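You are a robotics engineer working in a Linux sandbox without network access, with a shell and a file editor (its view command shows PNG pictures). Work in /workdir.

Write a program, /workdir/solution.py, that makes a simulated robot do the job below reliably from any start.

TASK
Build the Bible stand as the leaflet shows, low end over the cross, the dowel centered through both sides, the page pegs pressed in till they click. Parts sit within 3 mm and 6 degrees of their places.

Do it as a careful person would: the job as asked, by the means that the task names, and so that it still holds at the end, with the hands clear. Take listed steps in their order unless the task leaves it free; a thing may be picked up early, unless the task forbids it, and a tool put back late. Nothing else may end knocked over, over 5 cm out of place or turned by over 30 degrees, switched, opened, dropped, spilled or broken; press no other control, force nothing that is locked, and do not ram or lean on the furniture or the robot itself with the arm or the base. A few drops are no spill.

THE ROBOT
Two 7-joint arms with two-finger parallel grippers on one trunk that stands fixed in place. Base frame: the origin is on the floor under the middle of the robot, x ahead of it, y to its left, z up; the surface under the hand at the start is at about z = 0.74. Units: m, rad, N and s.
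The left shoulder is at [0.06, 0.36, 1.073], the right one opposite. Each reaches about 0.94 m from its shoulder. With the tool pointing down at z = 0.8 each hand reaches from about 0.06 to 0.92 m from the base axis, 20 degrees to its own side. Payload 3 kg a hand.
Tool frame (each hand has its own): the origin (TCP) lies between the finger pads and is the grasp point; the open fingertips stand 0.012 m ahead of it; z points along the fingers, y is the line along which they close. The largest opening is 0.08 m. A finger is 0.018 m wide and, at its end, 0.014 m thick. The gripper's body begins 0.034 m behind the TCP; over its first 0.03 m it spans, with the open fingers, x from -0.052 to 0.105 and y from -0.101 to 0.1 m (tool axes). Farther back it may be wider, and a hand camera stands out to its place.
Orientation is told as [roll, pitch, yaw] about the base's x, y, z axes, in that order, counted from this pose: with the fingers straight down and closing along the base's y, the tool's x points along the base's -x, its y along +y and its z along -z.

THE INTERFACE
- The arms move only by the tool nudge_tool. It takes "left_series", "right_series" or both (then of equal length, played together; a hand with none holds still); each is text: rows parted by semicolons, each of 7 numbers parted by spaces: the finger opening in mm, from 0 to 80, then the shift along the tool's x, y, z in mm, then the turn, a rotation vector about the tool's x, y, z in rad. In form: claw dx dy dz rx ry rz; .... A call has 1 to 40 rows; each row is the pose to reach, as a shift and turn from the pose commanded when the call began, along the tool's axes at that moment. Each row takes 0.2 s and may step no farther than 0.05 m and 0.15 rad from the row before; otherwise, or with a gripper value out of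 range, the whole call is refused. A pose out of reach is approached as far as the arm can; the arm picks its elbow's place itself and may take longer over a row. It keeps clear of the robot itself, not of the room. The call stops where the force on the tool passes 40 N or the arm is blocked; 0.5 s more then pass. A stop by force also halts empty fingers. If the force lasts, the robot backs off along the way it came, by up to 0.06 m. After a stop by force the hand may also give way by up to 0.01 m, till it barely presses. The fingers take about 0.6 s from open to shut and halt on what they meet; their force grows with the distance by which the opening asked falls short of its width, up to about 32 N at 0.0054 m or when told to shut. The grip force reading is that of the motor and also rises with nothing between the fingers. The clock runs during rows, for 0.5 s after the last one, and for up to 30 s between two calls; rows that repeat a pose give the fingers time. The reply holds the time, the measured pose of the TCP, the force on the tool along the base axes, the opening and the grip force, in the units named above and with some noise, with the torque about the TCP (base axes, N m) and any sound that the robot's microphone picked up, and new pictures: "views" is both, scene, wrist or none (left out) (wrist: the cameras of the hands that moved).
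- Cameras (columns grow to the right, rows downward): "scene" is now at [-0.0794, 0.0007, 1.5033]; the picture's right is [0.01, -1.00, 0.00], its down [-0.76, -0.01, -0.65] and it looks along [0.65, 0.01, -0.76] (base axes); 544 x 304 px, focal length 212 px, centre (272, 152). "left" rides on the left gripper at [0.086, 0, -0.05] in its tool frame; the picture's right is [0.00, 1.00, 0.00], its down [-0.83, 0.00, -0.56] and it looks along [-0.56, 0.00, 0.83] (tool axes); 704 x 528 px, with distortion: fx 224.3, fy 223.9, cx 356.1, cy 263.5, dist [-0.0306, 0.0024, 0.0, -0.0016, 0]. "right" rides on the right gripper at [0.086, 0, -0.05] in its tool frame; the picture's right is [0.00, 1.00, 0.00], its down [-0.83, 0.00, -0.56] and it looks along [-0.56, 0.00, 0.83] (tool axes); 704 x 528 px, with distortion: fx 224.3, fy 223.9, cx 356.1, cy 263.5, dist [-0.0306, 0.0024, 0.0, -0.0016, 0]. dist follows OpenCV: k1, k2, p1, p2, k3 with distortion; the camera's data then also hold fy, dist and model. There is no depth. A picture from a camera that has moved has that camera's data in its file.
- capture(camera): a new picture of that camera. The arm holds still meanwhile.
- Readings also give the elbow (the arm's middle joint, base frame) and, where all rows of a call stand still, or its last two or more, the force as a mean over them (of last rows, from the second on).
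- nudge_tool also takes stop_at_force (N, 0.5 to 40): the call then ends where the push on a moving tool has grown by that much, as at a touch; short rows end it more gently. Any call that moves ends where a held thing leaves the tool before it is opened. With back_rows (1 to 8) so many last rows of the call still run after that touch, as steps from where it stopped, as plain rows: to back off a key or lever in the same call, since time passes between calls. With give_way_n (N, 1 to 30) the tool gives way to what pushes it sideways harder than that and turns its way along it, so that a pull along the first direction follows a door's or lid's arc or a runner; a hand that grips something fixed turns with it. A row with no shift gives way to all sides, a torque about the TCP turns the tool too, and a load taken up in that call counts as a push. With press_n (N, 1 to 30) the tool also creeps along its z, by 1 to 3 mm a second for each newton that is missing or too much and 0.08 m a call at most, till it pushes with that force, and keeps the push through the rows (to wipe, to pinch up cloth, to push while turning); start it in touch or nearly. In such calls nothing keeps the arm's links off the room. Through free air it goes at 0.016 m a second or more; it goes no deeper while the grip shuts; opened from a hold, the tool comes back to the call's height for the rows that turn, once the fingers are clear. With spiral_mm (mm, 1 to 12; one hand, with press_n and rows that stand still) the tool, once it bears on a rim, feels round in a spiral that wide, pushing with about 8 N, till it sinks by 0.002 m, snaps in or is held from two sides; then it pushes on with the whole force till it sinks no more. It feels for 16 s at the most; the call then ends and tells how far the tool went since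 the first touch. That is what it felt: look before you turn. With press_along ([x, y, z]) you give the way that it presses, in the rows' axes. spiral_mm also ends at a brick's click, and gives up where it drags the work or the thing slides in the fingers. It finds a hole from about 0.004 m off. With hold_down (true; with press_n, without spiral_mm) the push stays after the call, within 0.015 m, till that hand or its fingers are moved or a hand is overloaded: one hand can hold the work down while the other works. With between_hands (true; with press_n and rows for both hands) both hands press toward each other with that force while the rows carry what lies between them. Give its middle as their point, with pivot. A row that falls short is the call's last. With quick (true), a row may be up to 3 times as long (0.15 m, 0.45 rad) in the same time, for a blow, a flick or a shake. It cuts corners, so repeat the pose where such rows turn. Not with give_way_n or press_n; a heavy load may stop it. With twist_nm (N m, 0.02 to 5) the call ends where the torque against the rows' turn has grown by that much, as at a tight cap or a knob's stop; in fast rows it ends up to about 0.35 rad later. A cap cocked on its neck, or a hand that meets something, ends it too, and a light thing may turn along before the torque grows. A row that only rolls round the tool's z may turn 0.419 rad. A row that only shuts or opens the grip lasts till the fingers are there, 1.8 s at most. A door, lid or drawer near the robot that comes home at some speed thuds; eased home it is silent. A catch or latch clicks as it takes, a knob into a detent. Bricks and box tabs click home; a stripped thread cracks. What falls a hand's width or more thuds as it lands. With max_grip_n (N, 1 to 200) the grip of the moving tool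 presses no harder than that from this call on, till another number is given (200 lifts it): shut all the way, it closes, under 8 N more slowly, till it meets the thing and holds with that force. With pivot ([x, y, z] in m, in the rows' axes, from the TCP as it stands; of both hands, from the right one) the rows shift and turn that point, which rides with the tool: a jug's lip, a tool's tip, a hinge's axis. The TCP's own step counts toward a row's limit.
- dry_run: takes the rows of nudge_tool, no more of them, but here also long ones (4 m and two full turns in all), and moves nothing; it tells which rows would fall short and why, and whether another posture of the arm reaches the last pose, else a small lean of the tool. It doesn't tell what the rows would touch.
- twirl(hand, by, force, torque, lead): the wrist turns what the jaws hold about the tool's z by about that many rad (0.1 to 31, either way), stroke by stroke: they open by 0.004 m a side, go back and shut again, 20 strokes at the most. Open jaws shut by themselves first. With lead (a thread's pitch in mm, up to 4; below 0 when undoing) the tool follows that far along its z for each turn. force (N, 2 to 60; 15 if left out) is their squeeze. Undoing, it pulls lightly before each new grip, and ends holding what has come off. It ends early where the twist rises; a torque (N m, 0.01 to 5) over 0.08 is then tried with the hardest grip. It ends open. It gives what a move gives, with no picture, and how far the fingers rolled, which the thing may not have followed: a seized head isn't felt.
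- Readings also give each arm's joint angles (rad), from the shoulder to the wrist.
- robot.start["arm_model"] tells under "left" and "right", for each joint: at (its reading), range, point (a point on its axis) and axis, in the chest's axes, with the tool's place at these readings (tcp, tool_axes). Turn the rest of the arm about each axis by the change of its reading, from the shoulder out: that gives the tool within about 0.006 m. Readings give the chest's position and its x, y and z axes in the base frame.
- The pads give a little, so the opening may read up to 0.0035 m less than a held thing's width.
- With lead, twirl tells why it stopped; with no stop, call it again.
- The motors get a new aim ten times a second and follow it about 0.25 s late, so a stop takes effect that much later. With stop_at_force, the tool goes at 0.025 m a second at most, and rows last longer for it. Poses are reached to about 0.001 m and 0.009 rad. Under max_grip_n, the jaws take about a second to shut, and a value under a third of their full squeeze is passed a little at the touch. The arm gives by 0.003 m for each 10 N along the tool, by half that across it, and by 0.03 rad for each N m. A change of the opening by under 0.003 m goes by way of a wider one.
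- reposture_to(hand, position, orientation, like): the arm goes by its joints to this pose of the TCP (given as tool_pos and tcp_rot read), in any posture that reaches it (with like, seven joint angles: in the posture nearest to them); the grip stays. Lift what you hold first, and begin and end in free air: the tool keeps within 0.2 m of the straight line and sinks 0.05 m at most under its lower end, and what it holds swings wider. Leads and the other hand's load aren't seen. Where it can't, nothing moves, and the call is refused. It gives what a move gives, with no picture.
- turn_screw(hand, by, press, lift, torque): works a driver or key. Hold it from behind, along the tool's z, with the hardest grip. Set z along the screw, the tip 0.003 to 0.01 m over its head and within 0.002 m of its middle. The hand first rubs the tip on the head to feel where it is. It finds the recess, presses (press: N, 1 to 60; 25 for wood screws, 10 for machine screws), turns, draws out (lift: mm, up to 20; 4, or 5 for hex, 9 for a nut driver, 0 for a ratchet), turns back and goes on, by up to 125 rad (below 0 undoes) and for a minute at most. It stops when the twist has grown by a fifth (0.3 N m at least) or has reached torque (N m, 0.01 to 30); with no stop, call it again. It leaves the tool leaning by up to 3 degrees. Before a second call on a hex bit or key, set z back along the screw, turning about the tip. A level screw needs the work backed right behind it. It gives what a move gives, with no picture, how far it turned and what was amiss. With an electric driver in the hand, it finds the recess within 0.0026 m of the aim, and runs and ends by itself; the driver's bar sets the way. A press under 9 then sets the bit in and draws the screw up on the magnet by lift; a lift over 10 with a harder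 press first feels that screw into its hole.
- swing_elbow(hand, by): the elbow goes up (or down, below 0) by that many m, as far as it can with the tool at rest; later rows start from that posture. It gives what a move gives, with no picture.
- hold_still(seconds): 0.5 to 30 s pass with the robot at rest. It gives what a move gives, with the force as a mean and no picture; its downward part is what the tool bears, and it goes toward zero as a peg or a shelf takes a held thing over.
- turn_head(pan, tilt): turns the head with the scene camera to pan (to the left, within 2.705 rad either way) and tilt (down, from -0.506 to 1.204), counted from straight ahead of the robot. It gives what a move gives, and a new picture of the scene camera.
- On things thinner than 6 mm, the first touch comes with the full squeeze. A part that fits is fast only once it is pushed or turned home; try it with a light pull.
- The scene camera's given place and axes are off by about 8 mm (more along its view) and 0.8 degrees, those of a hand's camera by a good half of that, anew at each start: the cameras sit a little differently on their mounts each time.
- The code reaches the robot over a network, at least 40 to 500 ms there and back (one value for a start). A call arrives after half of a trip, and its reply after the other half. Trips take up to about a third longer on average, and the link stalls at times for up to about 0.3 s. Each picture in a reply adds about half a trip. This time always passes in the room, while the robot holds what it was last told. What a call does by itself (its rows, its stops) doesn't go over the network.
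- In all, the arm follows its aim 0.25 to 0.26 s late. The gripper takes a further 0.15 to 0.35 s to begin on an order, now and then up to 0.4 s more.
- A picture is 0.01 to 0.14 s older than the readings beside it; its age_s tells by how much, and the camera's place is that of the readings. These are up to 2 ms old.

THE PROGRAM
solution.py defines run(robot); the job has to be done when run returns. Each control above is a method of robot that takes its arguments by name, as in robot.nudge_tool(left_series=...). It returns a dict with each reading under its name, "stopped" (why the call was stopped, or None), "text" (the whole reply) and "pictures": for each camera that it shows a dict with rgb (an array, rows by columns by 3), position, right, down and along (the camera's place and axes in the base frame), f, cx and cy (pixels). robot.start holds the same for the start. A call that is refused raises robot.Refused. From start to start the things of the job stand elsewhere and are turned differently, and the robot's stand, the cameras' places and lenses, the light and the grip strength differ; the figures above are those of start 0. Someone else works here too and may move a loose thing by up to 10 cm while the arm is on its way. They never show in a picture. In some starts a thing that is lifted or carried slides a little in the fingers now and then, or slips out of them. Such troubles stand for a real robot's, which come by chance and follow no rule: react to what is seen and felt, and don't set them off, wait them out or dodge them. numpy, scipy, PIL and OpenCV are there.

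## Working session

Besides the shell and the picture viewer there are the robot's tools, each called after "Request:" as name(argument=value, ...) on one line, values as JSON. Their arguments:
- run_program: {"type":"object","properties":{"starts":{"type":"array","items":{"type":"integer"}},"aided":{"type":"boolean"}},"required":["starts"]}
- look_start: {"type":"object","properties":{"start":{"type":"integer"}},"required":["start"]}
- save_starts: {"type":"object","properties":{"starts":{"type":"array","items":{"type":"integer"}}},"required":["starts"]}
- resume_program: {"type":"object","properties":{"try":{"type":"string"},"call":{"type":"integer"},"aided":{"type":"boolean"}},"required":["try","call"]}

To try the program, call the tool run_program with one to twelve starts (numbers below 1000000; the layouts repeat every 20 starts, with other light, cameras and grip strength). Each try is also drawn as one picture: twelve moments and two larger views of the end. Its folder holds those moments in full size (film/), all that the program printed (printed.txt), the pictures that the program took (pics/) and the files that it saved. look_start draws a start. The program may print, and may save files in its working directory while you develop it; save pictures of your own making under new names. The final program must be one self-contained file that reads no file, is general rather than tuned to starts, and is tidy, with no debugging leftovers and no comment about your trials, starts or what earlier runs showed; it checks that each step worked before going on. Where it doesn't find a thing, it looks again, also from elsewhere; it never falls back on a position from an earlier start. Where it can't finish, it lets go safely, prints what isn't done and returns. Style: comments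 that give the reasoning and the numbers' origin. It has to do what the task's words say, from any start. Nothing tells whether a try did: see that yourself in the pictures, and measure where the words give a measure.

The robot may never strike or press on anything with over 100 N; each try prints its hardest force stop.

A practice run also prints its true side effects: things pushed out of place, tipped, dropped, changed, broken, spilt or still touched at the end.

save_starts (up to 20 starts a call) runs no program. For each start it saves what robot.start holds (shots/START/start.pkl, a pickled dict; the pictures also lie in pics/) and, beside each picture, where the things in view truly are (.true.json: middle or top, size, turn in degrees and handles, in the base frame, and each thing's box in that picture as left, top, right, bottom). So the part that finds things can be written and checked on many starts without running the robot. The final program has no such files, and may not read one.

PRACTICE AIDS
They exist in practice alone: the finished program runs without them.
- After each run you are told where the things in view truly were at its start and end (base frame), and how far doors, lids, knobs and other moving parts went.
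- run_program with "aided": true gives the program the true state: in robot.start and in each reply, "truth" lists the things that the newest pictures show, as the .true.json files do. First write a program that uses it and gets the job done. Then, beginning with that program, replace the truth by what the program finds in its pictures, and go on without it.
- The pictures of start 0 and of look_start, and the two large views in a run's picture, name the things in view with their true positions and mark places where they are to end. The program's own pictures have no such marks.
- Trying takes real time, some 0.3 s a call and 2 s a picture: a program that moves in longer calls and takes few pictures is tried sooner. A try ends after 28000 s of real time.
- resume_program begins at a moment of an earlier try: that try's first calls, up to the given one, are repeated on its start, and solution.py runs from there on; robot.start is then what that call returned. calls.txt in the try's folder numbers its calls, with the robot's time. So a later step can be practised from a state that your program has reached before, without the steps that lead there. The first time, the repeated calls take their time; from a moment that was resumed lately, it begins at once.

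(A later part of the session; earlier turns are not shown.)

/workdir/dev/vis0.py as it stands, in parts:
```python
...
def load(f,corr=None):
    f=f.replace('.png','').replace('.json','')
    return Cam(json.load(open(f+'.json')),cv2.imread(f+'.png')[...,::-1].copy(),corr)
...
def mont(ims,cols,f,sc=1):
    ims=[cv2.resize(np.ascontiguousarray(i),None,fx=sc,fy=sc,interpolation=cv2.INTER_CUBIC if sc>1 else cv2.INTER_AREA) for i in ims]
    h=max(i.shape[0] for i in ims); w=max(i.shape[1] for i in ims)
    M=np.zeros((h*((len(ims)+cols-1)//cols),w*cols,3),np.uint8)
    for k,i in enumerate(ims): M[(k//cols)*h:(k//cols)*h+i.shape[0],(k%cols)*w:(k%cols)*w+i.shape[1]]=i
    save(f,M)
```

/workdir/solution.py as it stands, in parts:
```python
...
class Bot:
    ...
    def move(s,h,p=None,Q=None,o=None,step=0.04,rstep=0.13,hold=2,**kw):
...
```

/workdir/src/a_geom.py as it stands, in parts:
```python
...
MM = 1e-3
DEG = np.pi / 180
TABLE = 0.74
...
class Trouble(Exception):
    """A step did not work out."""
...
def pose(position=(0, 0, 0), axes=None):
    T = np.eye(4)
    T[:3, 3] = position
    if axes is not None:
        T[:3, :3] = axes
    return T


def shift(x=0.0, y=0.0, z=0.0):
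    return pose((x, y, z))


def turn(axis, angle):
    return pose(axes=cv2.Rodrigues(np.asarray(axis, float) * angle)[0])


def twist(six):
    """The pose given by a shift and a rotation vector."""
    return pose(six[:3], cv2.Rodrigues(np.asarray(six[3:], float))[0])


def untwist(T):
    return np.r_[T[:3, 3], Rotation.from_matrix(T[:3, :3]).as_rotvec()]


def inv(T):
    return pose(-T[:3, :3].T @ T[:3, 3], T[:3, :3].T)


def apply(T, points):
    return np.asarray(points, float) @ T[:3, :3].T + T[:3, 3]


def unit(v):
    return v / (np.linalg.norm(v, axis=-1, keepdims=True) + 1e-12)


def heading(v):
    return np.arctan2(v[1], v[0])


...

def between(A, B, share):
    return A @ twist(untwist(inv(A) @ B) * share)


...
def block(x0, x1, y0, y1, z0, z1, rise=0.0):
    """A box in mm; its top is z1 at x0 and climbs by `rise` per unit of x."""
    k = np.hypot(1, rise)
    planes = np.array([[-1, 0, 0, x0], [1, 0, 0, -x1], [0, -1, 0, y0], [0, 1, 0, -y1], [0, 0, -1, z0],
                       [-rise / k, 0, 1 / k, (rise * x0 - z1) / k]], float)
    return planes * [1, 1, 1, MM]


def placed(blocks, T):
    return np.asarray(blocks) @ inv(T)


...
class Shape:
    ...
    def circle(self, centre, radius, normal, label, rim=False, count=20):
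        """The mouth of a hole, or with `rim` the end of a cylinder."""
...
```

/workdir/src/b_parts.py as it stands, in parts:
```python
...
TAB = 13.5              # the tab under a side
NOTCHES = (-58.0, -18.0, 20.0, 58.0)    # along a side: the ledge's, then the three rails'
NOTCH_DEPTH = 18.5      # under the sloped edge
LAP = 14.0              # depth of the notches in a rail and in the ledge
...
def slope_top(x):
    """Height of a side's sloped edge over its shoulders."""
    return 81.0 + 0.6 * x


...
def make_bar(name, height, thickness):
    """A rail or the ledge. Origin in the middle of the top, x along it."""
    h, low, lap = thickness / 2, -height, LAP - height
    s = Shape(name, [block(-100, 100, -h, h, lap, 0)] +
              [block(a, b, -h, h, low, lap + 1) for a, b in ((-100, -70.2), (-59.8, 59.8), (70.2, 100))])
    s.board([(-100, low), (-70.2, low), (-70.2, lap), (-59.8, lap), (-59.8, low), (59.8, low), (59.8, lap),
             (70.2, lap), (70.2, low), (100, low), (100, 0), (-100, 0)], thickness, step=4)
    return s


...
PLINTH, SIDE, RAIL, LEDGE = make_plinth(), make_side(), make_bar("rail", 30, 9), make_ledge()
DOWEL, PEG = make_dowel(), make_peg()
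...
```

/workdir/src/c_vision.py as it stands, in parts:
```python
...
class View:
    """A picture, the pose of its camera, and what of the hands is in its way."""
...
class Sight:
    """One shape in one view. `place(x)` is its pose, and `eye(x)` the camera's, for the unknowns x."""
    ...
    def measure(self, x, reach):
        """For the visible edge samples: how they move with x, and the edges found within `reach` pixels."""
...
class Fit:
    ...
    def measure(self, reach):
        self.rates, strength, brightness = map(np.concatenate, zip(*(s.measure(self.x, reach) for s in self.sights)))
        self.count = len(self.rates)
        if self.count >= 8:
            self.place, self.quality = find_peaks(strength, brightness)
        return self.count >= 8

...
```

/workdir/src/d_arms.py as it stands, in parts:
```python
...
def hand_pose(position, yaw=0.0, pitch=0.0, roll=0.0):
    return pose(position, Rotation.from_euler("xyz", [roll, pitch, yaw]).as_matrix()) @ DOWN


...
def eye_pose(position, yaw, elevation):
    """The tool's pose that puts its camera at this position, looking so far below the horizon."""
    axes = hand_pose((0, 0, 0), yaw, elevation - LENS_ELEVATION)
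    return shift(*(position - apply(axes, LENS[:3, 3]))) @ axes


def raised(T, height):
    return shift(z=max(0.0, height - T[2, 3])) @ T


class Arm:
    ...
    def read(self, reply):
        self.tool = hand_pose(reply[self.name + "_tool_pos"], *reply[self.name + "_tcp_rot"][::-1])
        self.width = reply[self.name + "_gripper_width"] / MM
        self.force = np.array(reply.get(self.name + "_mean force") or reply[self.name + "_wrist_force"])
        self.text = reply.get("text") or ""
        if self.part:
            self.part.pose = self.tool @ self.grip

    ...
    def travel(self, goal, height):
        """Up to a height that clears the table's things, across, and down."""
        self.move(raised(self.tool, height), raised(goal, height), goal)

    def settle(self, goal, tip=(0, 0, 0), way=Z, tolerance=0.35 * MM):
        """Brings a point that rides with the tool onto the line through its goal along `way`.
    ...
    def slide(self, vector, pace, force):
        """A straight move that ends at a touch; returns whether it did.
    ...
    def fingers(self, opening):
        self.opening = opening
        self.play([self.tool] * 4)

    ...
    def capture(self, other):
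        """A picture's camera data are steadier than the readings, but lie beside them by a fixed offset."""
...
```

```bash
cd /workdir && cat > src/f_task.py <<'EOF'


# --------------------------------------------------------------------------
# The job.
# --------------------------------------------------------------------------

HIGH = TABLE + 0.24     # a carried side clears another one in the holder when the tool is this high

# Where the left camera looks over the table from (x, y, z, yaw, elevation); mirrored for the right.
SURVEY = [(0.38, 0.26, 1.10, 0, 75), (0.48, 0.42, 1.02, -75, 55), (0.57, 0.24, 1.06, -90, 85),
          (0.31, 0.22, 1.00, -25, 52), (0.40, 0.04, 1.01, 0, 68), (0.54, -0.02, 1.03, 55, 62),
          (0.34, 0.12, 1.04, 35, 80)]


class Part:
    def __init__(self, shape, place):
        self.shape, self.pose = shape, place
        self.mounted = False

    def blocks(self):
        return placed(self.shape.blocks, self.pose)


def spread(x=0.0, y=0.0, z=0.0, rx=0.0, ry=0.0, rz=0.0):
    """Standard deviations in mm and degrees, never under what a camera's calibration leaves."""
    return np.r_[np.maximum([x, y, z], 0.15) * MM, np.maximum([rx, ry, rz], 0.05) * DEG]


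def level(T, height=None):
    """The pose with its tilt taken out."""
    return shift(T[0, 3], T[1, 3], T[2, 3] if height is None else height) @ turn(Z, heading(T[:3, 0]))


class Job:
    def __init__(self, robot):
        self.left, self.right = Arm(robot, "left"), Arm(robot, "right")
        self.parts = []

    def other(self, arm):
        return self.right if arm is self.left else self.left

    def look(self, arm):
        return arm.capture(self.other(arm))

    def park(self, arm):
        arm.travel(hand_pose((0.40, 0.42 * arm.sign, TABLE + 0.36)), HIGH)

    def look_at(self, arm, target, distance, yaw, elevation):
        way = apply(turn(Z, yaw), [np.cos(elevation), 0, -np.sin(elevation)])
        arm.travel(eye_pose(target - distance * way, yaw, elevation), HIGH - 0.04)
        return self.look(arm)

    def survey(self, arm):
        views = []
        for x, y, z, yaw, elevation in SURVEY:
            arm.move(eye_pose(np.array([x, y * arm.sign, z]), yaw * arm.sign * DEG, elevation * DEG))
            views.append(self.look(arm))
        self.park(arm)
        return views

    def begin(self):
        self.park(self.left)
        self.park(self.right)
        views = []
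        for arm in (self.left, self.right):
            own = self.survey(arm)
            arm.mount = calibrate(own)
            for view in own:
                view.eye = view.nominal @ arm.mount
            views += own
        self.find_all(views)

    def locate(self, group, views, deviations):
        """Fits parts, as one rigid body, to the views. The deviations are in the frame of the first."""
        frame = group[0].pose
        sights = []
        for part in group:
            others = [p.blocks() for p in self.parts if p is not part]
            others = np.concatenate(others + [[block(-2000, 2000, -2000, 2000, 0, TABLE / MM + 2)]])
            inside = inv(frame) @ part.pose
            sights += [Sight(view, part.shape, lambda x, inside=inside: frame @ twist(x) @ inside, others) for view in views]
        fit = Fit(sights, deviations)
        for part in group:
            part.pose = frame @ twist(fit.x) @ inv(frame) @ part.pose
        return fit

    def stand(self):
        return [self.plinth] + [part for part in self.parts if part.mounted]

    def see_stand(self, views, far=3.0):
        return self.locate(self.stand(), views, spread(far, far, 0.2, rz=far / 3))

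    def see_held(self, arm, views, deviations):
        fit = self.locate([arm.part], views, deviations)
        arm.grip = inv(arm.tool) @ arm.part.pose
        return fit

    def take(self, arm, part, grasp, opening, back, deviations):
        """`grasp()` gives the tool's pose for the part as it was last seen."""
        arm.opening = opening
        arm.travel(shift(z=0.07) @ grasp() @ shift(z=-back), HIGH)
        views = [self.look(arm)]
        self.locate([part], views, deviations)
        arm.move(grasp() @ shift(z=-back))
        views.append(self.look(arm))
        self.locate([part], views, deviations / 2)
        arm.settle(grasp() @ shift(z=-back), way=grasp()[:3, 2], tolerance=0.6 * MM)
        if arm.slide(grasp()[:3, 3] - arm.tool[:3, 3], 4 * MM, 4):
            raise Trouble("touched something")
        arm.settle(grasp(), way=grasp()[:3, 2], tolerance=0.5 * MM)
        arm.fingers(0)
        if arm.width < 3:
            raise Trouble("missed")
        self.hold(arm, part)
        arm.move(shift(z=0.03) @ arm.tool, pace=6 * MM)

    def hold(self, arm, part):
        """The fingers bring the part's middle between them, and a flat part square to them."""
        grip = inv(arm.tool) @ part.pose
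        if part.shape is DOWEL:
            axis = grip[:3, 2]
            centre = grip[:3, 3] - axis * (axis @ grip[:3, 3])
            square = swing(axis, axis * [1, 0, 1])
        elif part.shape is PEG:
            axis = grip[:3, 2]
            centre = grip[:3, 3] - axis * (axis @ grip[:3, 3])
            square = swing(axis, axis * [1, 0, 1])
        else:
            normal = grip[:3, 1]
            centre = normal * (normal @ grip[:3, 3])
            square = swing(normal, normal * [0, 1, 0])
        arm.part, arm.grip = part, square @ shift(*-centre) @ grip
        if part.shape in (DOWEL, PEG):
            arm.grip = shift(*centre * [1, 0, 1]) @ arm.grip
        part.pose = arm.tool @ arm.grip

    def release(self, arm, opening, back):
        arm.part = None
        arm.fingers(opening)
        arm.move(arm.tool @ shift(z=-back), pace=8 * MM)

    def lower_in(self, arm, seat, depth, tip, held_deviations):
        """Sets the held part down into its seat; `depth` is how far it engages."""
        part = arm.part

        def tool(lift):
            return shift(z=lift) @ seat() @ inv(arm.grip)

        arm.travel(tool(depth + 0.05), HIGH)
        view = self.look(arm)
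        self.see_stand([view], 5)
        self.see_held(arm, [view], held_deviations)
        for attempt in range(4):
            arm.move(tool(depth + 6 * MM), pace=15 * MM)
            view = self.look(arm)
            self.see_stand([view], 1.5)
            self.see_held(arm, [view], held_deviations / 3)
            arm.settle(tool(depth + 2 * MM), apply(arm.grip, tip))
            arm.slide(-Z * (arm.tool[2, 3] - tool(depth - 5 * MM)[2, 3]), 1 * MM, 3)
            if part.pose[2, 3] - seat()[2, 3] < depth - 3 * MM:
                break
            arm.move(shift(z=5 * MM) @ arm.tool)
        else:
            raise Trouble("does not go in")
        arm.slide(-Z * (arm.tool[2, 3] - tool(-4 * MM)[2, 3]), 1.5 * MM, 6)
        self.note("seated", arm, seat)

    def mount_side(self, side, y):
        arm = self.right
        self.take(arm, side, lambda: level(side.pose) @ hand_pose((8 * MM, 0, 66 * MM), pitch=-31 * DEG), 18, 0.04,
                  spread(4, 4, 0.3, 1, 0.3, 2))
        arm.move(raised(arm.tool, HIGH))
        seat = lambda: level(self.plinth.pose) @ shift(y=y * MM)
        self.lower_in(arm, seat, TAB * MM, (0, 0, -TAB * MM), spread(2, 0.2, 2, 0.2, 2, 0.2))
        self.release(arm, 24, 0.04)
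        side.pose, side.mounted = seat(), True

    def mount_bar(self, bar, x, depth):
        arm = self.left
        self.take(arm, bar, lambda: level(bar.pose) @ hand_pose((-8 * MM, 0, -depth * MM)), bar.shape.thickness + 10, 0.03,
                  spread(4, 4, 0.3, 1, 0.3, 2))
        arm.move(raised(arm.tool, HIGH - 0.04))
        top = slope_top(x) - NOTCH_DEPTH - LAP + bar.shape.height
        seat = lambda: level(self.plinth.pose) @ shift(x * MM, 0, top * MM) @ turn(Z, -90 * DEG)
        engage = NOTCH_DEPTH + 0.6 * 6
        self.lower_in(arm, seat, (engage + LAP) * MM, (0, 0, -bar.shape.height * MM), spread(2, 0.2, 2, 0.2, 2, 0.2))
        self.release(arm, bar.shape.thickness + 10, 0.03)
        bar.pose, bar.mounted = seat(), True
EOF
python3 - <<'EOF'
p='/workdir/src/a_geom.py'; s=open(p).read()
s=s.replace('''def between(A, B, share):
    return A @ twist(untwist(inv(A) @ B) * share)
''','''def swing(a, b):
    """The smallest turn that takes direction a to b."""
    return turn(unit(np.cross(a, b)), np.arctan2(np.linalg.norm(np.cross(a, b)), a @ b))
''')
open(p,'w').write(s)
p='/workdir/src/b_parts.py'; s=open(p).read()
s=s.replace('''(70.2, lap), (70.2, low), (100, low), (100, 0), (-100, 0)], thickness, step=4)
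''','''(70.2, lap), (70.2, low), (100, low), (100, 0), (-100, 0)], thickness, step=4)
    s.height, s.thickness = height, thickness
''')
open(p,'w').write(s)
EOF
cat > dev/hook.py <<'EOF'

# ======================= dev instrumentation =======================
import pickle, time, traceback
np.set_printoptions(suppress=True,linewidth=220,precision=2)
class Dev: n=0; truth={}; t=0; calls=0; save=True; verbose=True; tag=''
def _note_truth(r):
    tr=r.get('truth')
    if isinstance(tr,dict): tr=tr.get('things',[]) if 'things' in tr else [t for v in tr.values() for t in (v['things'] if isinstance(v,dict) else v)]
    Dev.last_truth=tr or getattr(Dev,'last_truth',[])
    for t in tr or []:
        if 'centre' in t: Dev.truth[(t['name'],tuple(t['centre']))]=t
class Spy:
    def __init__(s,r): s.r=r; s.start=r.start; s.Refused=r.Refused; _note_truth(r.start)
    def __getattr__(s,name):
        def f(**kw):
            r=getattr(s.r,name)(**kw); Dev.calls+=1; Dev.t=r.get('t',Dev.t); _note_truth(r)
            extra=[l for l in (r.get('text') or '').split('\n') if l and not l.startswith(('t:','left_','right_','chest','head','left joints','right joints'))]
            if name!='capture' and name!='dry_run' and extra: print('      #%d t=%.1f'%(Dev.calls,Dev.t),' | '.join(extra)[:330])
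            return r
        return f
def _fmt(T): return '%s %s'%(T[:3,3]*1e3,np.degrees(Rotation.from_matrix(T[:3,:3]).as_euler('xyz')))
def wrapm(cls,name,after=None,before=None):
    old=getattr(cls,name)
    def new(self,*a,**k):
        b=before(self,*a,**k) if before else None
        r=old(self,*a,**k)
        if after: after(self,r,b,*a,**k)
        return r
    setattr(cls,name,new)
def _settled(self,r,b,goal,tip=(0,0,0),*a,**k):
    print('    settle #%d calls=%d miss'%(Dev.calls,Dev.calls-b),(apply(self.tool,tip)-apply(goal,tip))*1e3,untwist(inv(goal)@self.tool)[3:]*1e3)
wrapm(Arm,'settle',_settled,lambda *a,**k:Dev.calls)
wrapm(Arm,'slide',lambda self,r,b,v,*a,**k:print('    slide #%d asked'%Dev.calls,np.array(v)*1e3,'went',(self.tool[:3,3]-b)*1e3,'stop',r,'F',self.force,'w %.1f'%self.width),lambda self,*a,**k:self.tool[:3,3].copy())
wrapm(Arm,'fingers',lambda self,r,b,o,*a,**k:print('    fingers #%d'%Dev.calls,o,'w %.1f'%self.width,'F',self.force))
def _captured(self,v,b,other):
    Dev.n+=1; v.n=Dev.n; v.hand=self.name
    if Dev.save:
        job=Dev.job
        d=dict(png=cv2.imencode('.png',v.rgb)[1],nominal=v.nominal,eye=v.eye,blockers=v.blockers,focal=v.focal,centre=v.centre,dist=v.dist,hand=self.name,
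               tools={a.name:a.tool for a in (self,other)},widths={a.name:a.width for a in (self,other)},call=Dev.calls,truth=Dev.last_truth,
               parts=[(p.shape.name,p.pose,p.mounted,[a.name for a in (self,other) if a.part is p]) for p in job.parts])
        pickle.dump(d,open('v_%03d.pkl'%Dev.n,'wb'))
wrapm(Arm,'capture',_captured)
def _located(self,fit,b,group,views,dev,*a,**k):
    ids=[v.n for v in views]
    print('  locate #%d %s+%d v%s sup %.2f n %d x'%(Dev.calls,group[0].shape.name,len(group)-1,ids if len(ids)<5 else 'many',fit.support,fit.count),fit.x[:3]*1e3,np.degrees(fit.x[3:6]),'sd',fit.error[:3]*1e3,'at',_fmt(group[0].pose))
wrapm(Job,'locate',_located)
def _note(self,what,arm,seat):
    print('  NOTE #%d'%Dev.calls,what,'part in seat frame',_fmt(inv(seat())@arm.part.pose),'F',arm.force)
Job.note=_note
_cal=calibrate
def calibrate(views):
    t=time.time(); T=_cal(views); print('calibrate',untwist(T)*1e3,'%.1fs'%(time.time()-t)); return T
def truth_pose(t):
    c=np.array(t['centre']); a=np.radians(t['yaw']); n=t['name']; half=lambda a:(a+np.pi/2)%np.pi-np.pi/2
    if n=='stand plinth': return PLINTH,shift(c[0],c[1],.762)@turn(Z,half(a+np.pi/2))
    if n=='sloped stand side': return SIDE,shift(c[0],c[1],.7585)@turn(Z,half(a+np.pi/2))
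    if n=='notched rail': return RAIL,shift(c[0],c[1],t['foot_top_z'][1])@turn(Z,half(a))
    if n=='book ledge': return LEDGE,shift(c[0],c[1],t['foot_top_z'][1])@turn(Z,half(a))
    if n=='long dowel': return DOWEL,shift(*c)@turn(Z,half(a+np.pi/2))@turn(X,-np.pi/2)
    if n=='page peg': return PEG,shift(c[0],c[1],.750)
def truth_find_all(self,views):
    self.parts=[Part(*truth_pose(t)) for t in Dev.truth.values() if truth_pose(t)]
    self.plinth=[p for p in self.parts if p.shape is PLINTH][0]
    for p in self.parts: self.locate([p],views,spread(1.5,1.5,1.5,.3,.3,.7))
    self.plinth.pose=level(self.plinth.pose)
def of(job,shape): return [p for p in job.parts if p.shape is shape and not p.mounted]
EOF
cat > dev/x1.py <<'EOF'
Job.find_all=truth_find_all
def run(robot):
    job=Dev.job=Job(Spy(robot))
    try:
        job.begin()
        for side,y in zip(sorted(of(job,SIDE),key=lambda p:-p.pose[1,3]),(65,-65)):
            print('== side',y); job.mount_side(side,y)
        job.park(job.right)
        for bar,x in zip(sorted(of(job,RAIL),key=lambda p:p.pose[1,3]),NOTCHES[1:]):
            print('== rail',x); job.mount_bar(bar,x,5)
        print('== ledge'); job.mount_bar(of(job,LEDGE)[0],NOTCHES[0],4)
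        job.park(job.left)
    except Exception: traceback.print_exc(file=__import__('sys').stdout)
EOF
cat > dev/build.sh <<'EOF'
#!/bin/bash
cd /workdir; cat src/[a-z]_*.py "$@" > solution.py; python3 -m py_compile solution.py && wc -l solution.py
EOF
chmod +x dev/build.sh; dev/build.sh dev/hook.py dev/x1.py
```

```text
873 solution.py
```

Request:
run_program(starts=[0], aided=true)

```text
start 0: the program ran to its end; ended at 173 s after 97 calls; force stops 0; side effects: none; picture: runs/007_start0/film.png
truly, at the start (base frame, m): stand plinth middle [0.636, -0.007, 0.751], turned -89.0 degrees; sloped stand side middle [0.553, -0.158, 0.815], turned -76.0 degrees; sloped stand side middle [0.562, -0.195, 0.815], turned -76.0 degrees; notched rail middle [0.602, 0.19, 0.76], turned -1.0 degrees; notched rail middle [0.603, 0.224, 0.76], turned -1.0 degrees; notched rail middle [0.603, 0.258, 0.76], turned -1.0 degrees; book ledge middle [0.604, 0.292, 0.772], turned -1.0 degrees; long dowel middle [0.497, 0.074, 0.757], turned -89.0 degrees; page peg middle [0.437, 0.0, 0.757], turned -53.0 degrees; page peg middle [0.442, 0.129, 0.757], turned 55.0 degrees; side holder middle [0.558, -0.177, 0.748], turned 14.0 degrees; orange highlighter barrel middle [0.565, -0.383, 0.783], turned -78.0 degrees; green highlighter barrel middle [0.507, -0.383, 0.783], turned -99.0 degrees; rail holder middle [0.603, 0.241, 0.746], turned -1.0 degrees; purple highlighter barrel middle [0.623, -0.383, 0.783], turned -84.0 degrees; blue highlighter barrel middle [0.681, -0.383, 0.783], turned -87.0 degrees
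truly, at the end (base frame, m): stand plinth middle [0.636, -0.007, 0.751], turned -89.0 degrees; sloped stand side middle [0.635, 0.057, 0.818], turned -89.0 degrees; sloped stand side middle [0.637, -0.072, 0.818], turned -89.0 degrees; notched rail middle [0.6, 0.189, 0.76], turned -2.0 degrees; notched rail middle [0.603, 0.224, 0.76], turned -1.0 degrees; notched rail middle [0.603, 0.258, 0.76], turned -1.0 degrees; book ledge middle [0.604, 0.292, 0.772], turned -1.0 degrees; long dowel middle [0.497, 0.074, 0.757], turned -89.0 degrees; page peg middle [0.437, 0.0, 0.757], turned -53.0 degrees; page peg middle [0.442, 0.129, 0.757], turned 55.0 degrees; rail holder middle [0.603, 0.241, 0.746], turned -1.0 degrees; dowel rest middle [0.498, 0.017, 0.748], turned -89.0 degrees; bible stand leaflet middle [0.84, 0.063, 0.873], turned -88.0 degrees; green highlighter barrel middle [0.507, -0.383, 0.783], turned -99.0 degrees; blue ink cartridge middle [0.512, -0.495, 0.782], turned -90.0 degrees; purple ink cartridge middle [0.512, -0.537, 0.782], turned -90.0 degrees
truly, parts that move: light switch rocker turns from -7 (shut) to 7 (open) degrees: 7 at the start, 7 to 7 on the way, 7 at the end
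0.03  0.01] sd [0.09 0.13 0.09] at [640.27 -71.49 822.72] [ 0.31 -0.28  0.85]
  locate #75 plinth+1 v[22] sup 0.67 n 426 x [0.04 0.23 0.53] [0.02 0.05 0.02] sd [0.07 0.06 0.05] at [636.41  -6.76 760.79] [0.03 0.14 0.81]
  locate #75 side+0 v[22] sup 0.63 n 138 x [0.25 0.   0.16] [ 0.01 -0.06 -0.02] sd [0.09 0.05 0.09] at [636.1  -72.59 778.68] [-0.12  0.3   0.79]
    settle #81 calls=6 miss [-0.38  0.1   0.41] [ 0.91 -3.84 -0.88]
    slide #82 asked [-0.   -0.   -7.44] went [ 0.1 -0.6 -7.5] stop False F [-0.15 -0.27 -0.56] w 9.0
      #83 t=145.2 stopped in row 10 (right hand): the force on the tool changed by as much as was asked; the commanded pose now lies on the row's line, as far along as the tool got
    slide #83 asked [ -0.    -0.   -12.44] went [ 0.9  0.1 -8.4] stop True F [ 0.3 -0.4  1. ] w 9.0
  NOTE #83 seated part in seat frame [ 0.43 -0.44  0.03] [-0.12 -0.11 -0.01] F [ 0.3 -0.4  1. ]
    fingers #84 24 w 23.7 F [ 0.05  0.   -0.12]
== rail -18.0
  locate #88 rail+0 v[23] sup 0.97 n 120 x [ 0.17 -0.24 -0.  ] [-0.15 -0.03  0.02] sd [0.19 0.08 0.28] at [601.65 189.31 774.78] [ 0.45  0.   -1.36]
  locate #90 rail+0 v[23, 24] sup 0.87 n 240 x [-0.26  0.17 -0.02] [ 0.18 -0.02  0.02] sd [0.1  0.05 0.14] at [601.4  189.49 774.75] [ 0.63 -0.02 -1.34]
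    settle #92 calls=2 miss [-0.5  -0.08 -0.25] [ 4.  -3.   0.7]
    slide #93 asked [  0.5    0.08 -29.75] went [  0.4   1.3 -29.5] stop False F [ 0.21  0.08 -0.1 ] w 19.0
    settle #95 calls=2 miss [-0.2   0.02  0.15] [ 4.  -3.   0.7]
    fingers #96 0 w 8.2 F [ 0.05 -0.01 -0.1 ]
Traceback (most recent call last):
  File "solution.py", line 870, in run
    print('== rail',x); job.mount_bar(bar,x,5)
                        ~~~~~~~~~~~~~^^^^^^^^^
  File "solution.py", line 785, in mount_bar
    self.take(arm, bar, lambda: level(bar.pose) @ hand_pose((-8 * MM, 0, -depth * MM)), bar.shape.thickness + 10, 0.03,
    ~~~~~~~~~^^^^^^^^^^^^^^^^^^^^^^^^^^^^^^^^^^^^^^^^^^^^^^^^^^^^^^^^^^^^^^^^^^^^^^^^^^^^^^^^^^^^^^^^^^^^^^^^^^^^^^^^^^
  File "solution.py", line 720, in take
    arm.move(shift(z=0.03) @ arm.tool, pace=6 * MM)
    ~~~~~~~~^^^^^^^^^^^^^^^^^^^^^^^^^^^^^^^^^^^^^^^
  File "solution.py", line 556, in move
    stopped = self.play(poses + poses[-1:] * 2)
  File "solution.py", line 538, in play
    raise Trouble(f"the {part.shape.name} slipped out of the fingers")
<run_path>.Trouble: the rail slipped out of the fingers
```

```bash
cd /workdir && cut -c1-230 runs/007_start0/printed.txt | head -70; tail -5 runs/007_start0/calls.txt | cut -c1-400
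```

```text
calibrate [ 3.2  -4.03 -6.51  0.23 -1.23  6.78] 1.3s
calibrate [ 0.57 -1.5  -6.77 -9.68  0.66 -1.14] 1.2s
  locate #32 plinth+0 vmany sup 0.76 n 6359 x [-0.67 -0.3  -0.8 ] [ 0.19  0.21 -0.14] sd [0.04 0.04 0.05] at [635.33  -7.31 761.2 ] [0.19 0.21 0.86]
  locate #32 side+0 vmany sup 0.67 n 3900 x [ 0.06 -0.36 -0.75] [-0.22 -0.06 -0.58] sd [0.06 0.08 0.05] at [ 553.14 -158.33  757.75] [-0.21 -0.06 13.42]
  locate #32 side+0 vmany sup 0.68 n 2911 x [ 0.15  0.28 -0.75] [ 0.15 -0.04 -0.36] sd [0.07 0.11 0.06] at [ 562.07 -194.7   757.75] [ 0.15 -0.04 13.64]
  locate #32 rail+0 vmany sup 0.72 n 2229 x [-0.5  -0.45 -0.22] [ 0.6   0.03 -0.38] sd [0.09 0.06 0.07] at [601.49 189.56 774.78] [ 0.6   0.03 -1.38]
  locate #32 rail+0 vmany sup 0.80 n 1728 x [-0.49 -0.4  -0.35] [ 0.58  0.02 -0.31] sd [0.1  0.06 0.07] at [602.5  223.61 774.65] [ 0.58  0.02 -1.31]
  locate #32 rail+0 vmany sup 0.78 n 1569 x [ 0.19 -0.43 -0.29] [ 0.42  0.03 -0.3 ] sd [0.1  0.07 0.08] at [603.18 257.57 774.71] [ 0.42  0.03 -1.3 ]
  locate #32 ledge+0 vmany sup 0.65 n 2114 x [ 0.14 -0.41 -0.24] [ 0.13  0.1  -0.36] sd [0.08 0.06 0.07] at [604.13 291.59 798.76] [ 0.13  0.1  -1.36]
  locate #32 dowel+0 vmany sup 0.67 n 1771 x [0.41 0.92 0.4 ] [-0.03  0.14 -0.  ] sd [0.05 0.12 0.14] at [497.41  74.4  756.08] [-90.03  -0.     0.86]
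  locate #32 peg+0 vmany sup 0.76 n 614 x [-0.58  0.51 -0.15] [ 0.04 -0.04 -0.  ] sd [0.1  0.11 0.19] at [436.42   0.51 749.85] [ 0.04 -0.04 -0.  ]
  locate #32 peg+0 vmany sup 0.78 n 573 x [ 0.24  0.1  -0.37] [ 0.12 -0.08 -0.  ] sd [0.1  0.14 0.2 ] at [442.24 129.1  749.63] [ 0.12 -0.08 -0.  ]
== side 65
  locate #34 side+0 v[15] sup 0.73 n 232 x [-0.74 -0.6  -0.39] [-0.25 -0.1  -0.22] sd [0.36 0.47 0.21] at [ 552.57 -159.09  757.36] [-0.46 -0.16 13.2 ]
  locate #36 side+0 v[15, 16] sup 0.69 n 449 x [ 1.34  0.41 -0.07] [0.26 0.05 0.25] sd [0.14 0.27 0.1 ] at [ 553.78 -158.38  757.29] [-0.21 -0.11 13.45]
    settle #39 calls=3 miss [ 0.08  0.82 -0.37] [-1.6   3.05  2.35]
    slide #40 asked [ 19.96   3.98 -33.91] went [ 19.7   3.2 -34.7] stop False F [0.09 0.14 0.03] w 18.0
    settle #41 calls=1 miss [-0.46  0.32  0.21] [-1.6   2.05  2.34]
    fingers #42 0 w 8.7 F [-0.17 -0.03 -0.23]
  locate #46 plinth+0 v[17] sup 0.66 n 294 x [-1.45 -0.05 -0.5 ] [ 0.02 -0.01  0.34] sd [0.23 0.1  0.11] at [633.89  -7.38 760.7 ] [ 0.02 -0.01  1.2 ]
  locate #46 side+0 v[17] sup 0.71 n 138 x [-0.48 -0.01  0.2 ] [0.02 0.16 0.06] sd [0.1  0.13 0.11] at [634.42  57.43 824.71] [-0.08  0.21  1.09]
  locate #48 plinth+0 v[18] sup 0.85 n 318 x [ 2.6  -0.79 -0.39] [ 0.01  0.08 -0.35] sd [0.08 0.09 0.07] at [636.5   -8.11 760.31] [0.03 0.07 0.85]
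  locate #48 side+0 v[18] sup 0.69 n 141 x [ 0.08 -0.07 -0.2 ] [0.07 0.01 0.03] sd [0.09 0.05 0.1 ] at [633.03  58.07 779.35] [-0.11 -0.24  1.07]
    settle #49 calls=1 miss [ 0.07  0.06 -0.45] [-0.3  -3.12 -4.23]
      #50 t=92.2 stopped in row 7 (right hand): the force on the tool changed by as much as was asked; the commanded pose now lies on the row's line, as far along as the tool got
    slide #50 asked [-0.   -0.   -6.57] went [-0.1  0.3 -4.7] stop True F [ 0.9  1.3 -0.5] w 8.7
      #51 t=95.2 stopped in row 11 (right hand): the force on the tool changed by as much as was asked; the commanded pose now lies on the row's line, as far along as the tool got
    slide #51 asked [ -0.    -0.   -14.37] went [ 0.2 -0.2 -9.8] stop True F [0.2 0.4 0.5] w 8.7
  NOTE #51 seated part in seat frame [0.13 0.3  0.55] [-0.01 -0.18  0.22] F [0.2 0.4 0.5]
    fingers #52 24 w 23.7 F [-0.26  0.11  0.43]
== side -65
  locate #55 side+0 v[19] sup 0.69 n 226 x [ 0.08 -1.47 -0.1 ] [-0.95  0.1  -0.51] sd [0.3  0.51 0.22] at [ 562.5  -196.1   757.64] [-0.8   0.05 13.14]
  locate #57 side+0 v[19, 20] sup 0.62 n 445 x [ 0.18  0.08 -0.09] [ 0.15 -0.02  0.07] sd [0.16 0.29 0.1 ] at [ 562.65 -195.98  757.55] [-0.65  0.03 13.21]
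    settle #61 calls=4 miss [-0.49 -0.24 -0.04] [-1.83  2.05 -4.73]
    slide #62 asked [ 20.54   4.95 -34.25] went [ 20.3   5.9 -33.8] stop False F [-0.14 -0.32 -0.12] w 18.1
    settle #68 calls=6 miss [-0.44 -0.15 -0.65] [-0.32  1.05 -3.87]
    fingers #69 0 w 9.0 F [-0.02  0.3   0.01]
  locate #73 plinth+1 v[21] sup 0.65 n 444 x [-0.12  1.13 -0.05] [-0.01  0.03 -0.06] sd [0.07 0.07 0.07] at [636.37  -6.98 760.25] [0.02 0.09 0.79]
  locate #73 side+0 v[21] sup 0.68 n 138 x [ 0.21  0.05 -0.6 ] [ 0.06 -0.03  0.01] sd [0.09 0.13 0.09] at [640.27 -71.49 822.72] [ 0.31 -0.28  0.85]
  locate #75 plinth+1 v[22] sup 0.67 n 426 x [0.04 0.23 0.53] [0.02 0.05 0.02] sd [0.07 0.06 0.05] at [636.41  -6.76 760.79] [0.03 0.14 0.81]
  locate #75 side+0 v[22] sup 0.63 n 138 x [0.25 0.   0.16] [ 0.01 -0.06 -0.02] sd [0.09 0.05 0.09] at [636.1  -72.59 778.68] [-0.12  0.3   0.79]
    settle #81 calls=6 miss [-0.38  0.1   0.41] [ 0.91 -3.84 -0.88]
    slide #82 asked [-0.   -0.   -7.44] went [ 0.1 -0.6 -7.5] stop False F [-0.15 -0.27 -0.56] w 9.0
      #83 t=145.2 stopped in row 10 (right hand): the force on the tool changed by as much as was asked; the commanded pose now lies on the row's line, as far along as the tool got
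    slide #83 asked [ -0.    -0.   -12.44] went [ 0.9  0.1 -8.4] stop True F [ 0.3 -0.4  1. ] w 9.0
  NOTE #83 seated part in seat frame [ 0.43 -0.44  0.03] [-0.12 -0.11 -0.01] F [ 0.3 -0.4  1. ]
    fingers #84 24 w 23.7 F [ 0.05  0.   -0.12]
== rail -18.0
  locate #88 rail+0 v[23] sup 0.97 n 120 x [ 0.17 -0.24 -0.  ] [-0.15 -0.03  0.02] sd [0.19 0.08 0.28] at [601.65 189.31 774.78] [ 0.45  0.   -1.36]
  locate #90 rail+0 v[23, 24] sup 0.87 n 240 x [-0.26  0.17 -0.02] [ 0.18 -0.02  0.02] sd [0.1  0.05 0.14] at [601.4  189.49 774.75] [ 0.63 -0.02 -1.34]
    settle #92 calls=2 miss [-0.5  -0.08 -0.25] [ 4.  -3.   0.7]
    slide #93 asked [  0.5    0.08 -29.75] went [  0.4   1.3 -29.5] stop False F [ 0.21  0.08 -0.1 ] w 19.0
    settle #95 calls=2 miss [-0.2   0.02  0.15] [ 4.  -3.   0.7]
    fingers #96 0 w 8.2 F [ 0.05 -0.01 -0.1 ]
Traceback (most recent call last):
  File "solution.py", line 870, in run
    print('== rail',x); job.mount_bar(bar,x,5)
                        ~~~~~~~~~~~~~^^^^^^^^^
  File "solution.py", line 785, in mount_bar
    self.take(arm, bar, lambda: level(bar.pose) @ hand_pose((-8 * MM, 0, -depth * MM)), bar.shape.thickness + 10, 0.03,
    ~~~~~~~~~^^^^^^^^^^^^^^^^^^^^^^^^^^^^^^^^^^^^^^^^^^^^^^^^^^^^^^^^^^^^^^^^^^^^^^^^^^^^^^^^^^^^^^^^^^^^^^^^^^^^^^^^^^
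  File "solution.py", line 720, in take
    arm.move(shift(z=0.03) @ arm.tool, pace=6 * MM)
    ~~~~~~~~^^^^^^^^^^^^^^^^^^^^^^^^^^^^^^^^^^^^^^^
  File "solution.py", line 556, in move
    stopped = self.play(poses + poses[-1:] * 2)
  File "solution.py", line 538, in play
    raise Trouble(f"the {part.shape.name} slipped out of the fingers")
93 166.5 s nudge_tool
94 167.6 s nudge_tool
95 168.8 s nudge_tool
96 170.7 s nudge_tool
97 173.0 s nudge_tool
```

View /workdir/runs/007_start0/film.png

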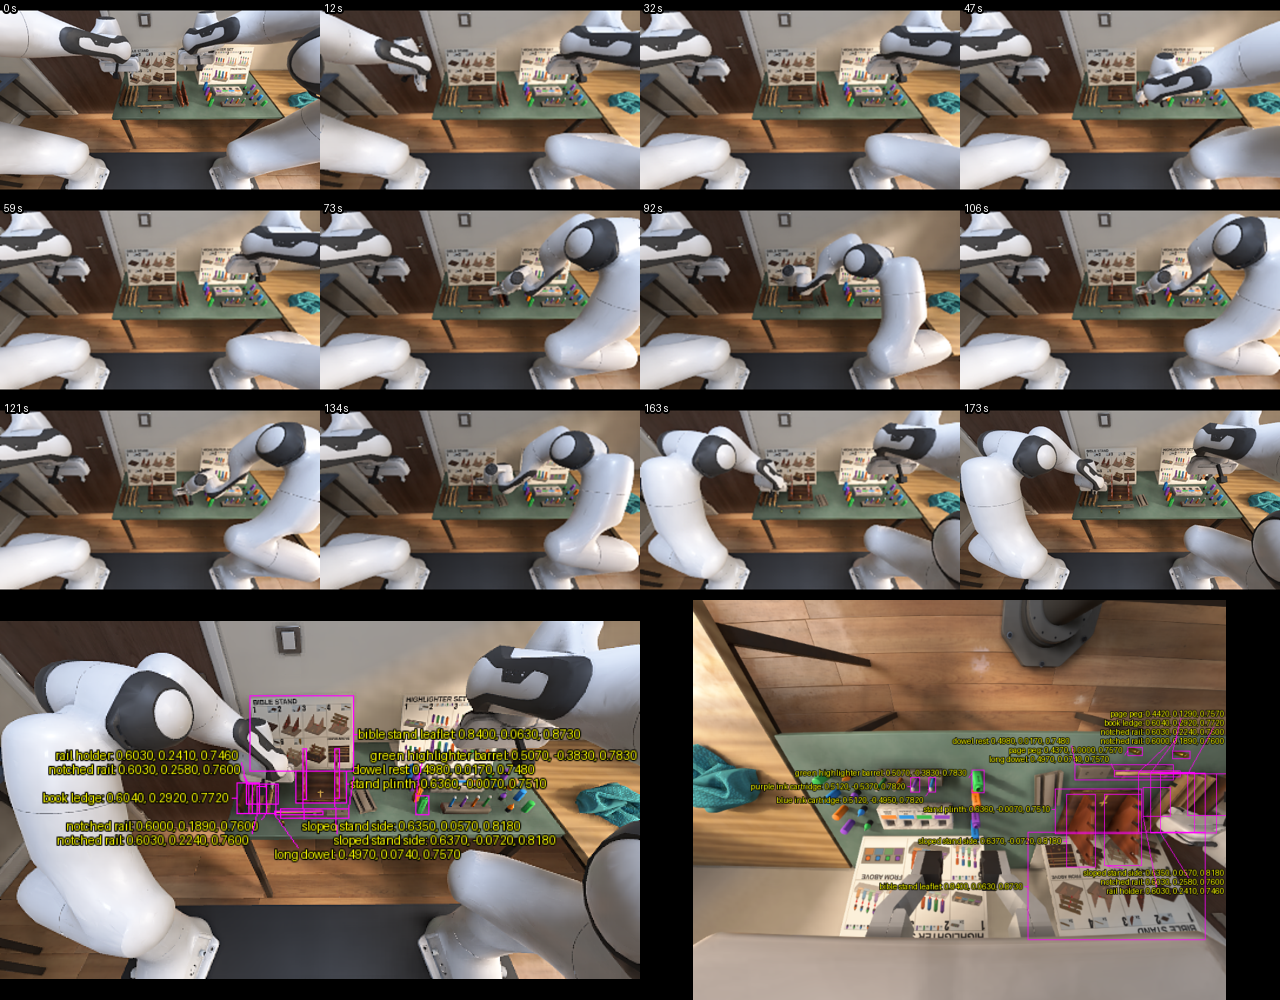

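```bash
cd /workdir && cat > dev/x2.py <<'EOF'
def run(robot):
    job=Dev.job=Job(Spy(robot)); a=job.left; a.opening=0
    print(robot.start['text'])
    job.look(a)
    for k in range(6):
        a.move(shift(z=.005)@a.tool); print(a.tool[:3,3],a.width,a.force); job.look(a)
EOF
dev/build.sh dev/hook.py dev/x2.py; sed -n 90,100p runs/007_start0/calls.txt
```

```text
866 solution.py
90 161.4 s capture
91 162.7 s nudge_tool
92 163.8 s nudge_tool
93 166.5 s nudge_tool
94 167.6 s nudge_tool
95 168.8 s nudge_tool
96 170.7 s nudge_tool
97 173.0 s nudge_tool
```

Request:
resume_program(try="007_start0", call=96, aided=true)

```text
start 0: the program ran to its end; ended at 181 s after 13 calls; force stops 0; side effects: none; picture: runs/008_start0/film.png
truly, at the start (base frame, m): stand plinth middle [0.636, -0.007, 0.751], turned -89.0 degrees; sloped stand side middle [0.553, -0.158, 0.815], turned -76.0 degrees; sloped stand side middle [0.562, -0.195, 0.815], turned -76.0 degrees; notched rail middle [0.602, 0.19, 0.76], turned -1.0 degrees; notched rail middle [0.603, 0.224, 0.76], turned -1.0 degrees; notched rail middle [0.603, 0.258, 0.76], turned -1.0 degrees; book ledge middle [0.604, 0.292, 0.772], turned -1.0 degrees; long dowel middle [0.497, 0.074, 0.757], turned -89.0 degrees; page peg middle [0.437, 0.0, 0.757], turned -53.0 degrees; page peg middle [0.442, 0.129, 0.757], turned 55.0 degrees; side holder middle [0.558, -0.177, 0.748], turned 14.0 degrees; orange highlighter barrel middle [0.565, -0.383, 0.783], turned -78.0 degrees; green highlighter barrel middle [0.507, -0.383, 0.783], turned -99.0 degrees; rail holder middle [0.603, 0.241, 0.746], turned -1.0 degrees; purple highlighter barrel middle [0.623, -0.383, 0.783], turned -84.0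 degrees; blue highlighter barrel middle [0.681, -0.383, 0.783], turned -87.0 degrees
truly, at the end (base frame, m): stand plinth middle [0.636, -0.007, 0.751], turned -89.0 degrees; sloped stand side middle [0.635, 0.057, 0.818], turned -89.0 degrees; sloped stand side middle [0.637, -0.072, 0.818], turned -89.0 degrees; notched rail middle [0.602, 0.189, 0.76], turned -2.0 degrees; notched rail middle [0.603, 0.224, 0.76], turned -1.0 degrees; notched rail middle [0.603, 0.258, 0.76], turned -1.0 degrees; book ledge middle [0.604, 0.292, 0.772], turned -1.0 degrees; long dowel middle [0.497, 0.074, 0.757], turned -89.0 degrees; page peg middle [0.437, 0.0, 0.757], turned -53.0 degrees; page peg middle [0.442, 0.129, 0.757], turned 55.0 degrees; rail holder middle [0.603, 0.241, 0.746], turned -1.0 degrees; dowel rest middle [0.498, 0.017, 0.748], turned -89.0 degrees; bible stand leaflet middle [0.84, 0.063, 0.873], turned -88.0 degrees; green highlighter barrel middle [0.507, -0.383, 0.783], turned -99.0 degrees; blue ink cartridge middle [0.512, -0.495, 0.782], turned -90.0 degrees; purple ink cartridge middle [0.512, -0.537, 0.782], turned -90.0 degrees
truly, parts that move: light switch rocker turns from -7 (shut) to 7 (open) degrees: 7 at the start, 7 to 7 on the way, 7 at the end
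t: 170.7
left_tool_pos: [0.5933, 0.1895, 0.7699]
left_tcp_rot: [0.005, -0.004, -0.024]
left_wrist_force: [-0.4, 0.9, -0.6]
left_mean force: [0.1, 0.21, 0.18]
left_ft_torque: [-0.02, -0.01, -0.03]
left_gripper_width: 0.0084
left_gripper_force: 32.5
left_joint angles: [0.325, 0.571, -0.014, 2.154, 0.002, 0.415, 0.286]
left_elbow: [0.2904, 0.286, 1.2922]
right_tool_pos: [0.3974, -0.4201, 1.0999]
right_tcp_rot: [0.0, 0.002, -0.003]
right_wrist_force: [-0.6, 0.2, -0.5]
right_mean force: [0.3, -0.02, 0.0]
right_ft_torque: [0.04, 0.03, 0.0]
right_gripper_width: 0.0238
right_gripper_force: 0.1
right_joint angles: [-0.44, -0.691, 0.229, 2.616, 0.155, 1.21, -0.314]
right_elbow: [-0.0579, -0.2854, 1.3679]
left joints allow a turn about the tool's z of: [4.538, -2.443]
chest position: [0.0001, -0.0001, 1.0728]
chest axes: [[1.0, 0.0, 0.0], [0.0, 1.0, 0.0], [0.0, 0.0, 1.0]]
head pan, tilt: [0.009, 0.857]
[0.59 0.19 0.77] 8.399999999999999 [-0.01  0.42 -0.22]
[0.59 0.19 0.78] 8.399999999999999 [ 0.16 -0.15 -0.15]
[0.59 0.19 0.78] 8.399999999999999 [-0.38  0.08 -0.33]
[0.59 0.19 0.79] 8.399999999999999 [-0.08 -0.25 -0.35]
[0.59 0.19 0.8 ] 8.399999999999999 [-0.14  0.2  -0.5 ]
[0.59 0.19 0.8 ] 0.0 [-0.18 -0.16  0.02]
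```

```bash
cd /workdir && cat >> dev/dv.py <<'EOF'
def loadv(f,mount=None):
    d=pickle.load(open(f,'rb')); rgb=cv2.imdecode(d['png'],1)
    v=View(dict(rgb=rgb,f=d['focal'][0],fy=d['focal'][1],cx=d['centre'][0]+.5,cy=d['centre'][1]+.5,dist=d['dist']),d['nominal'],inv(d['nominal'])@d['eye'] if mount is None else mount[d['hand']],d['blockers'])
    v.d=d; v.hand=d['hand']; v.n=int(f[-7:-4]); return v
def rundir(r): return r if '/' in str(r) else glob.glob('/workdir/runs/%03d_*'%int(r))[0]
def views(run,ids=None,mount=None):
    run=rundir(run)
    return [loadv(f,mount) for f in (sorted(glob.glob(run+'/v_*.pkl')) if ids is None else [run+'/v_%03d.pkl'%i for i in ids])]
SH={s.name:s for s in (PLINTH,SIDE,RAIL,LEDGE,DOWEL,PEG)}
def vparts(v):
    out=[]
    for n,T,m,h in v.d['parts']:
        p=Part(SH[n],T); p.mounted=m; p.held=h; out.append(p)
    return out
def bright(rgb,g=.7): return (255*(rgb/255.)**g).astype(np.uint8)
def overlay(v,parts=None,sc=2):
    im=cv2.resize(bright(v.rgb),None,fx=sc,fy=sc,interpolation=cv2.INTER_CUBIC); parts=vparts(v) if parts is None else parts
    for p in parts:
        s=Sight(v,p.shape,lambda x:p.pose,np.concatenate([np.zeros((0,6,4))]+[q.blocks() for q in parts if q is not p])); s.measure(np.zeros(1),2)
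        for uv in s.uv: cv2.circle(im,tuple(np.rint(((uv+.5)*sc-.5)*16).astype(int)),12,(0,255,255),-1,cv2.LINE_AA,4)
    return im[::-1,::-1]
EOF
cat > dev/sv.py <<'EOF'
# sv.py run id,id,... [cols] [scale] [o]
from dv import *
a=sys.argv; V=views(a[1],[int(i) for i in a[2].split(',')]); cols=int(a[3]) if len(a)>3 else 3; sc=float(a[4]) if len(a)>4 else 1
mont([overlay(v,sc=sc) for v in V],cols,'/workdir/dev/a.png') if len(a)>5 else mont([bright(v.rgb)[::-1,::-1] for v in V],cols,'/workdir/dev/a.png',sc)
EOF
python3 dev/sv.py 8 1,3,5,6,7 3 0.9
```

```text
(no output)
```

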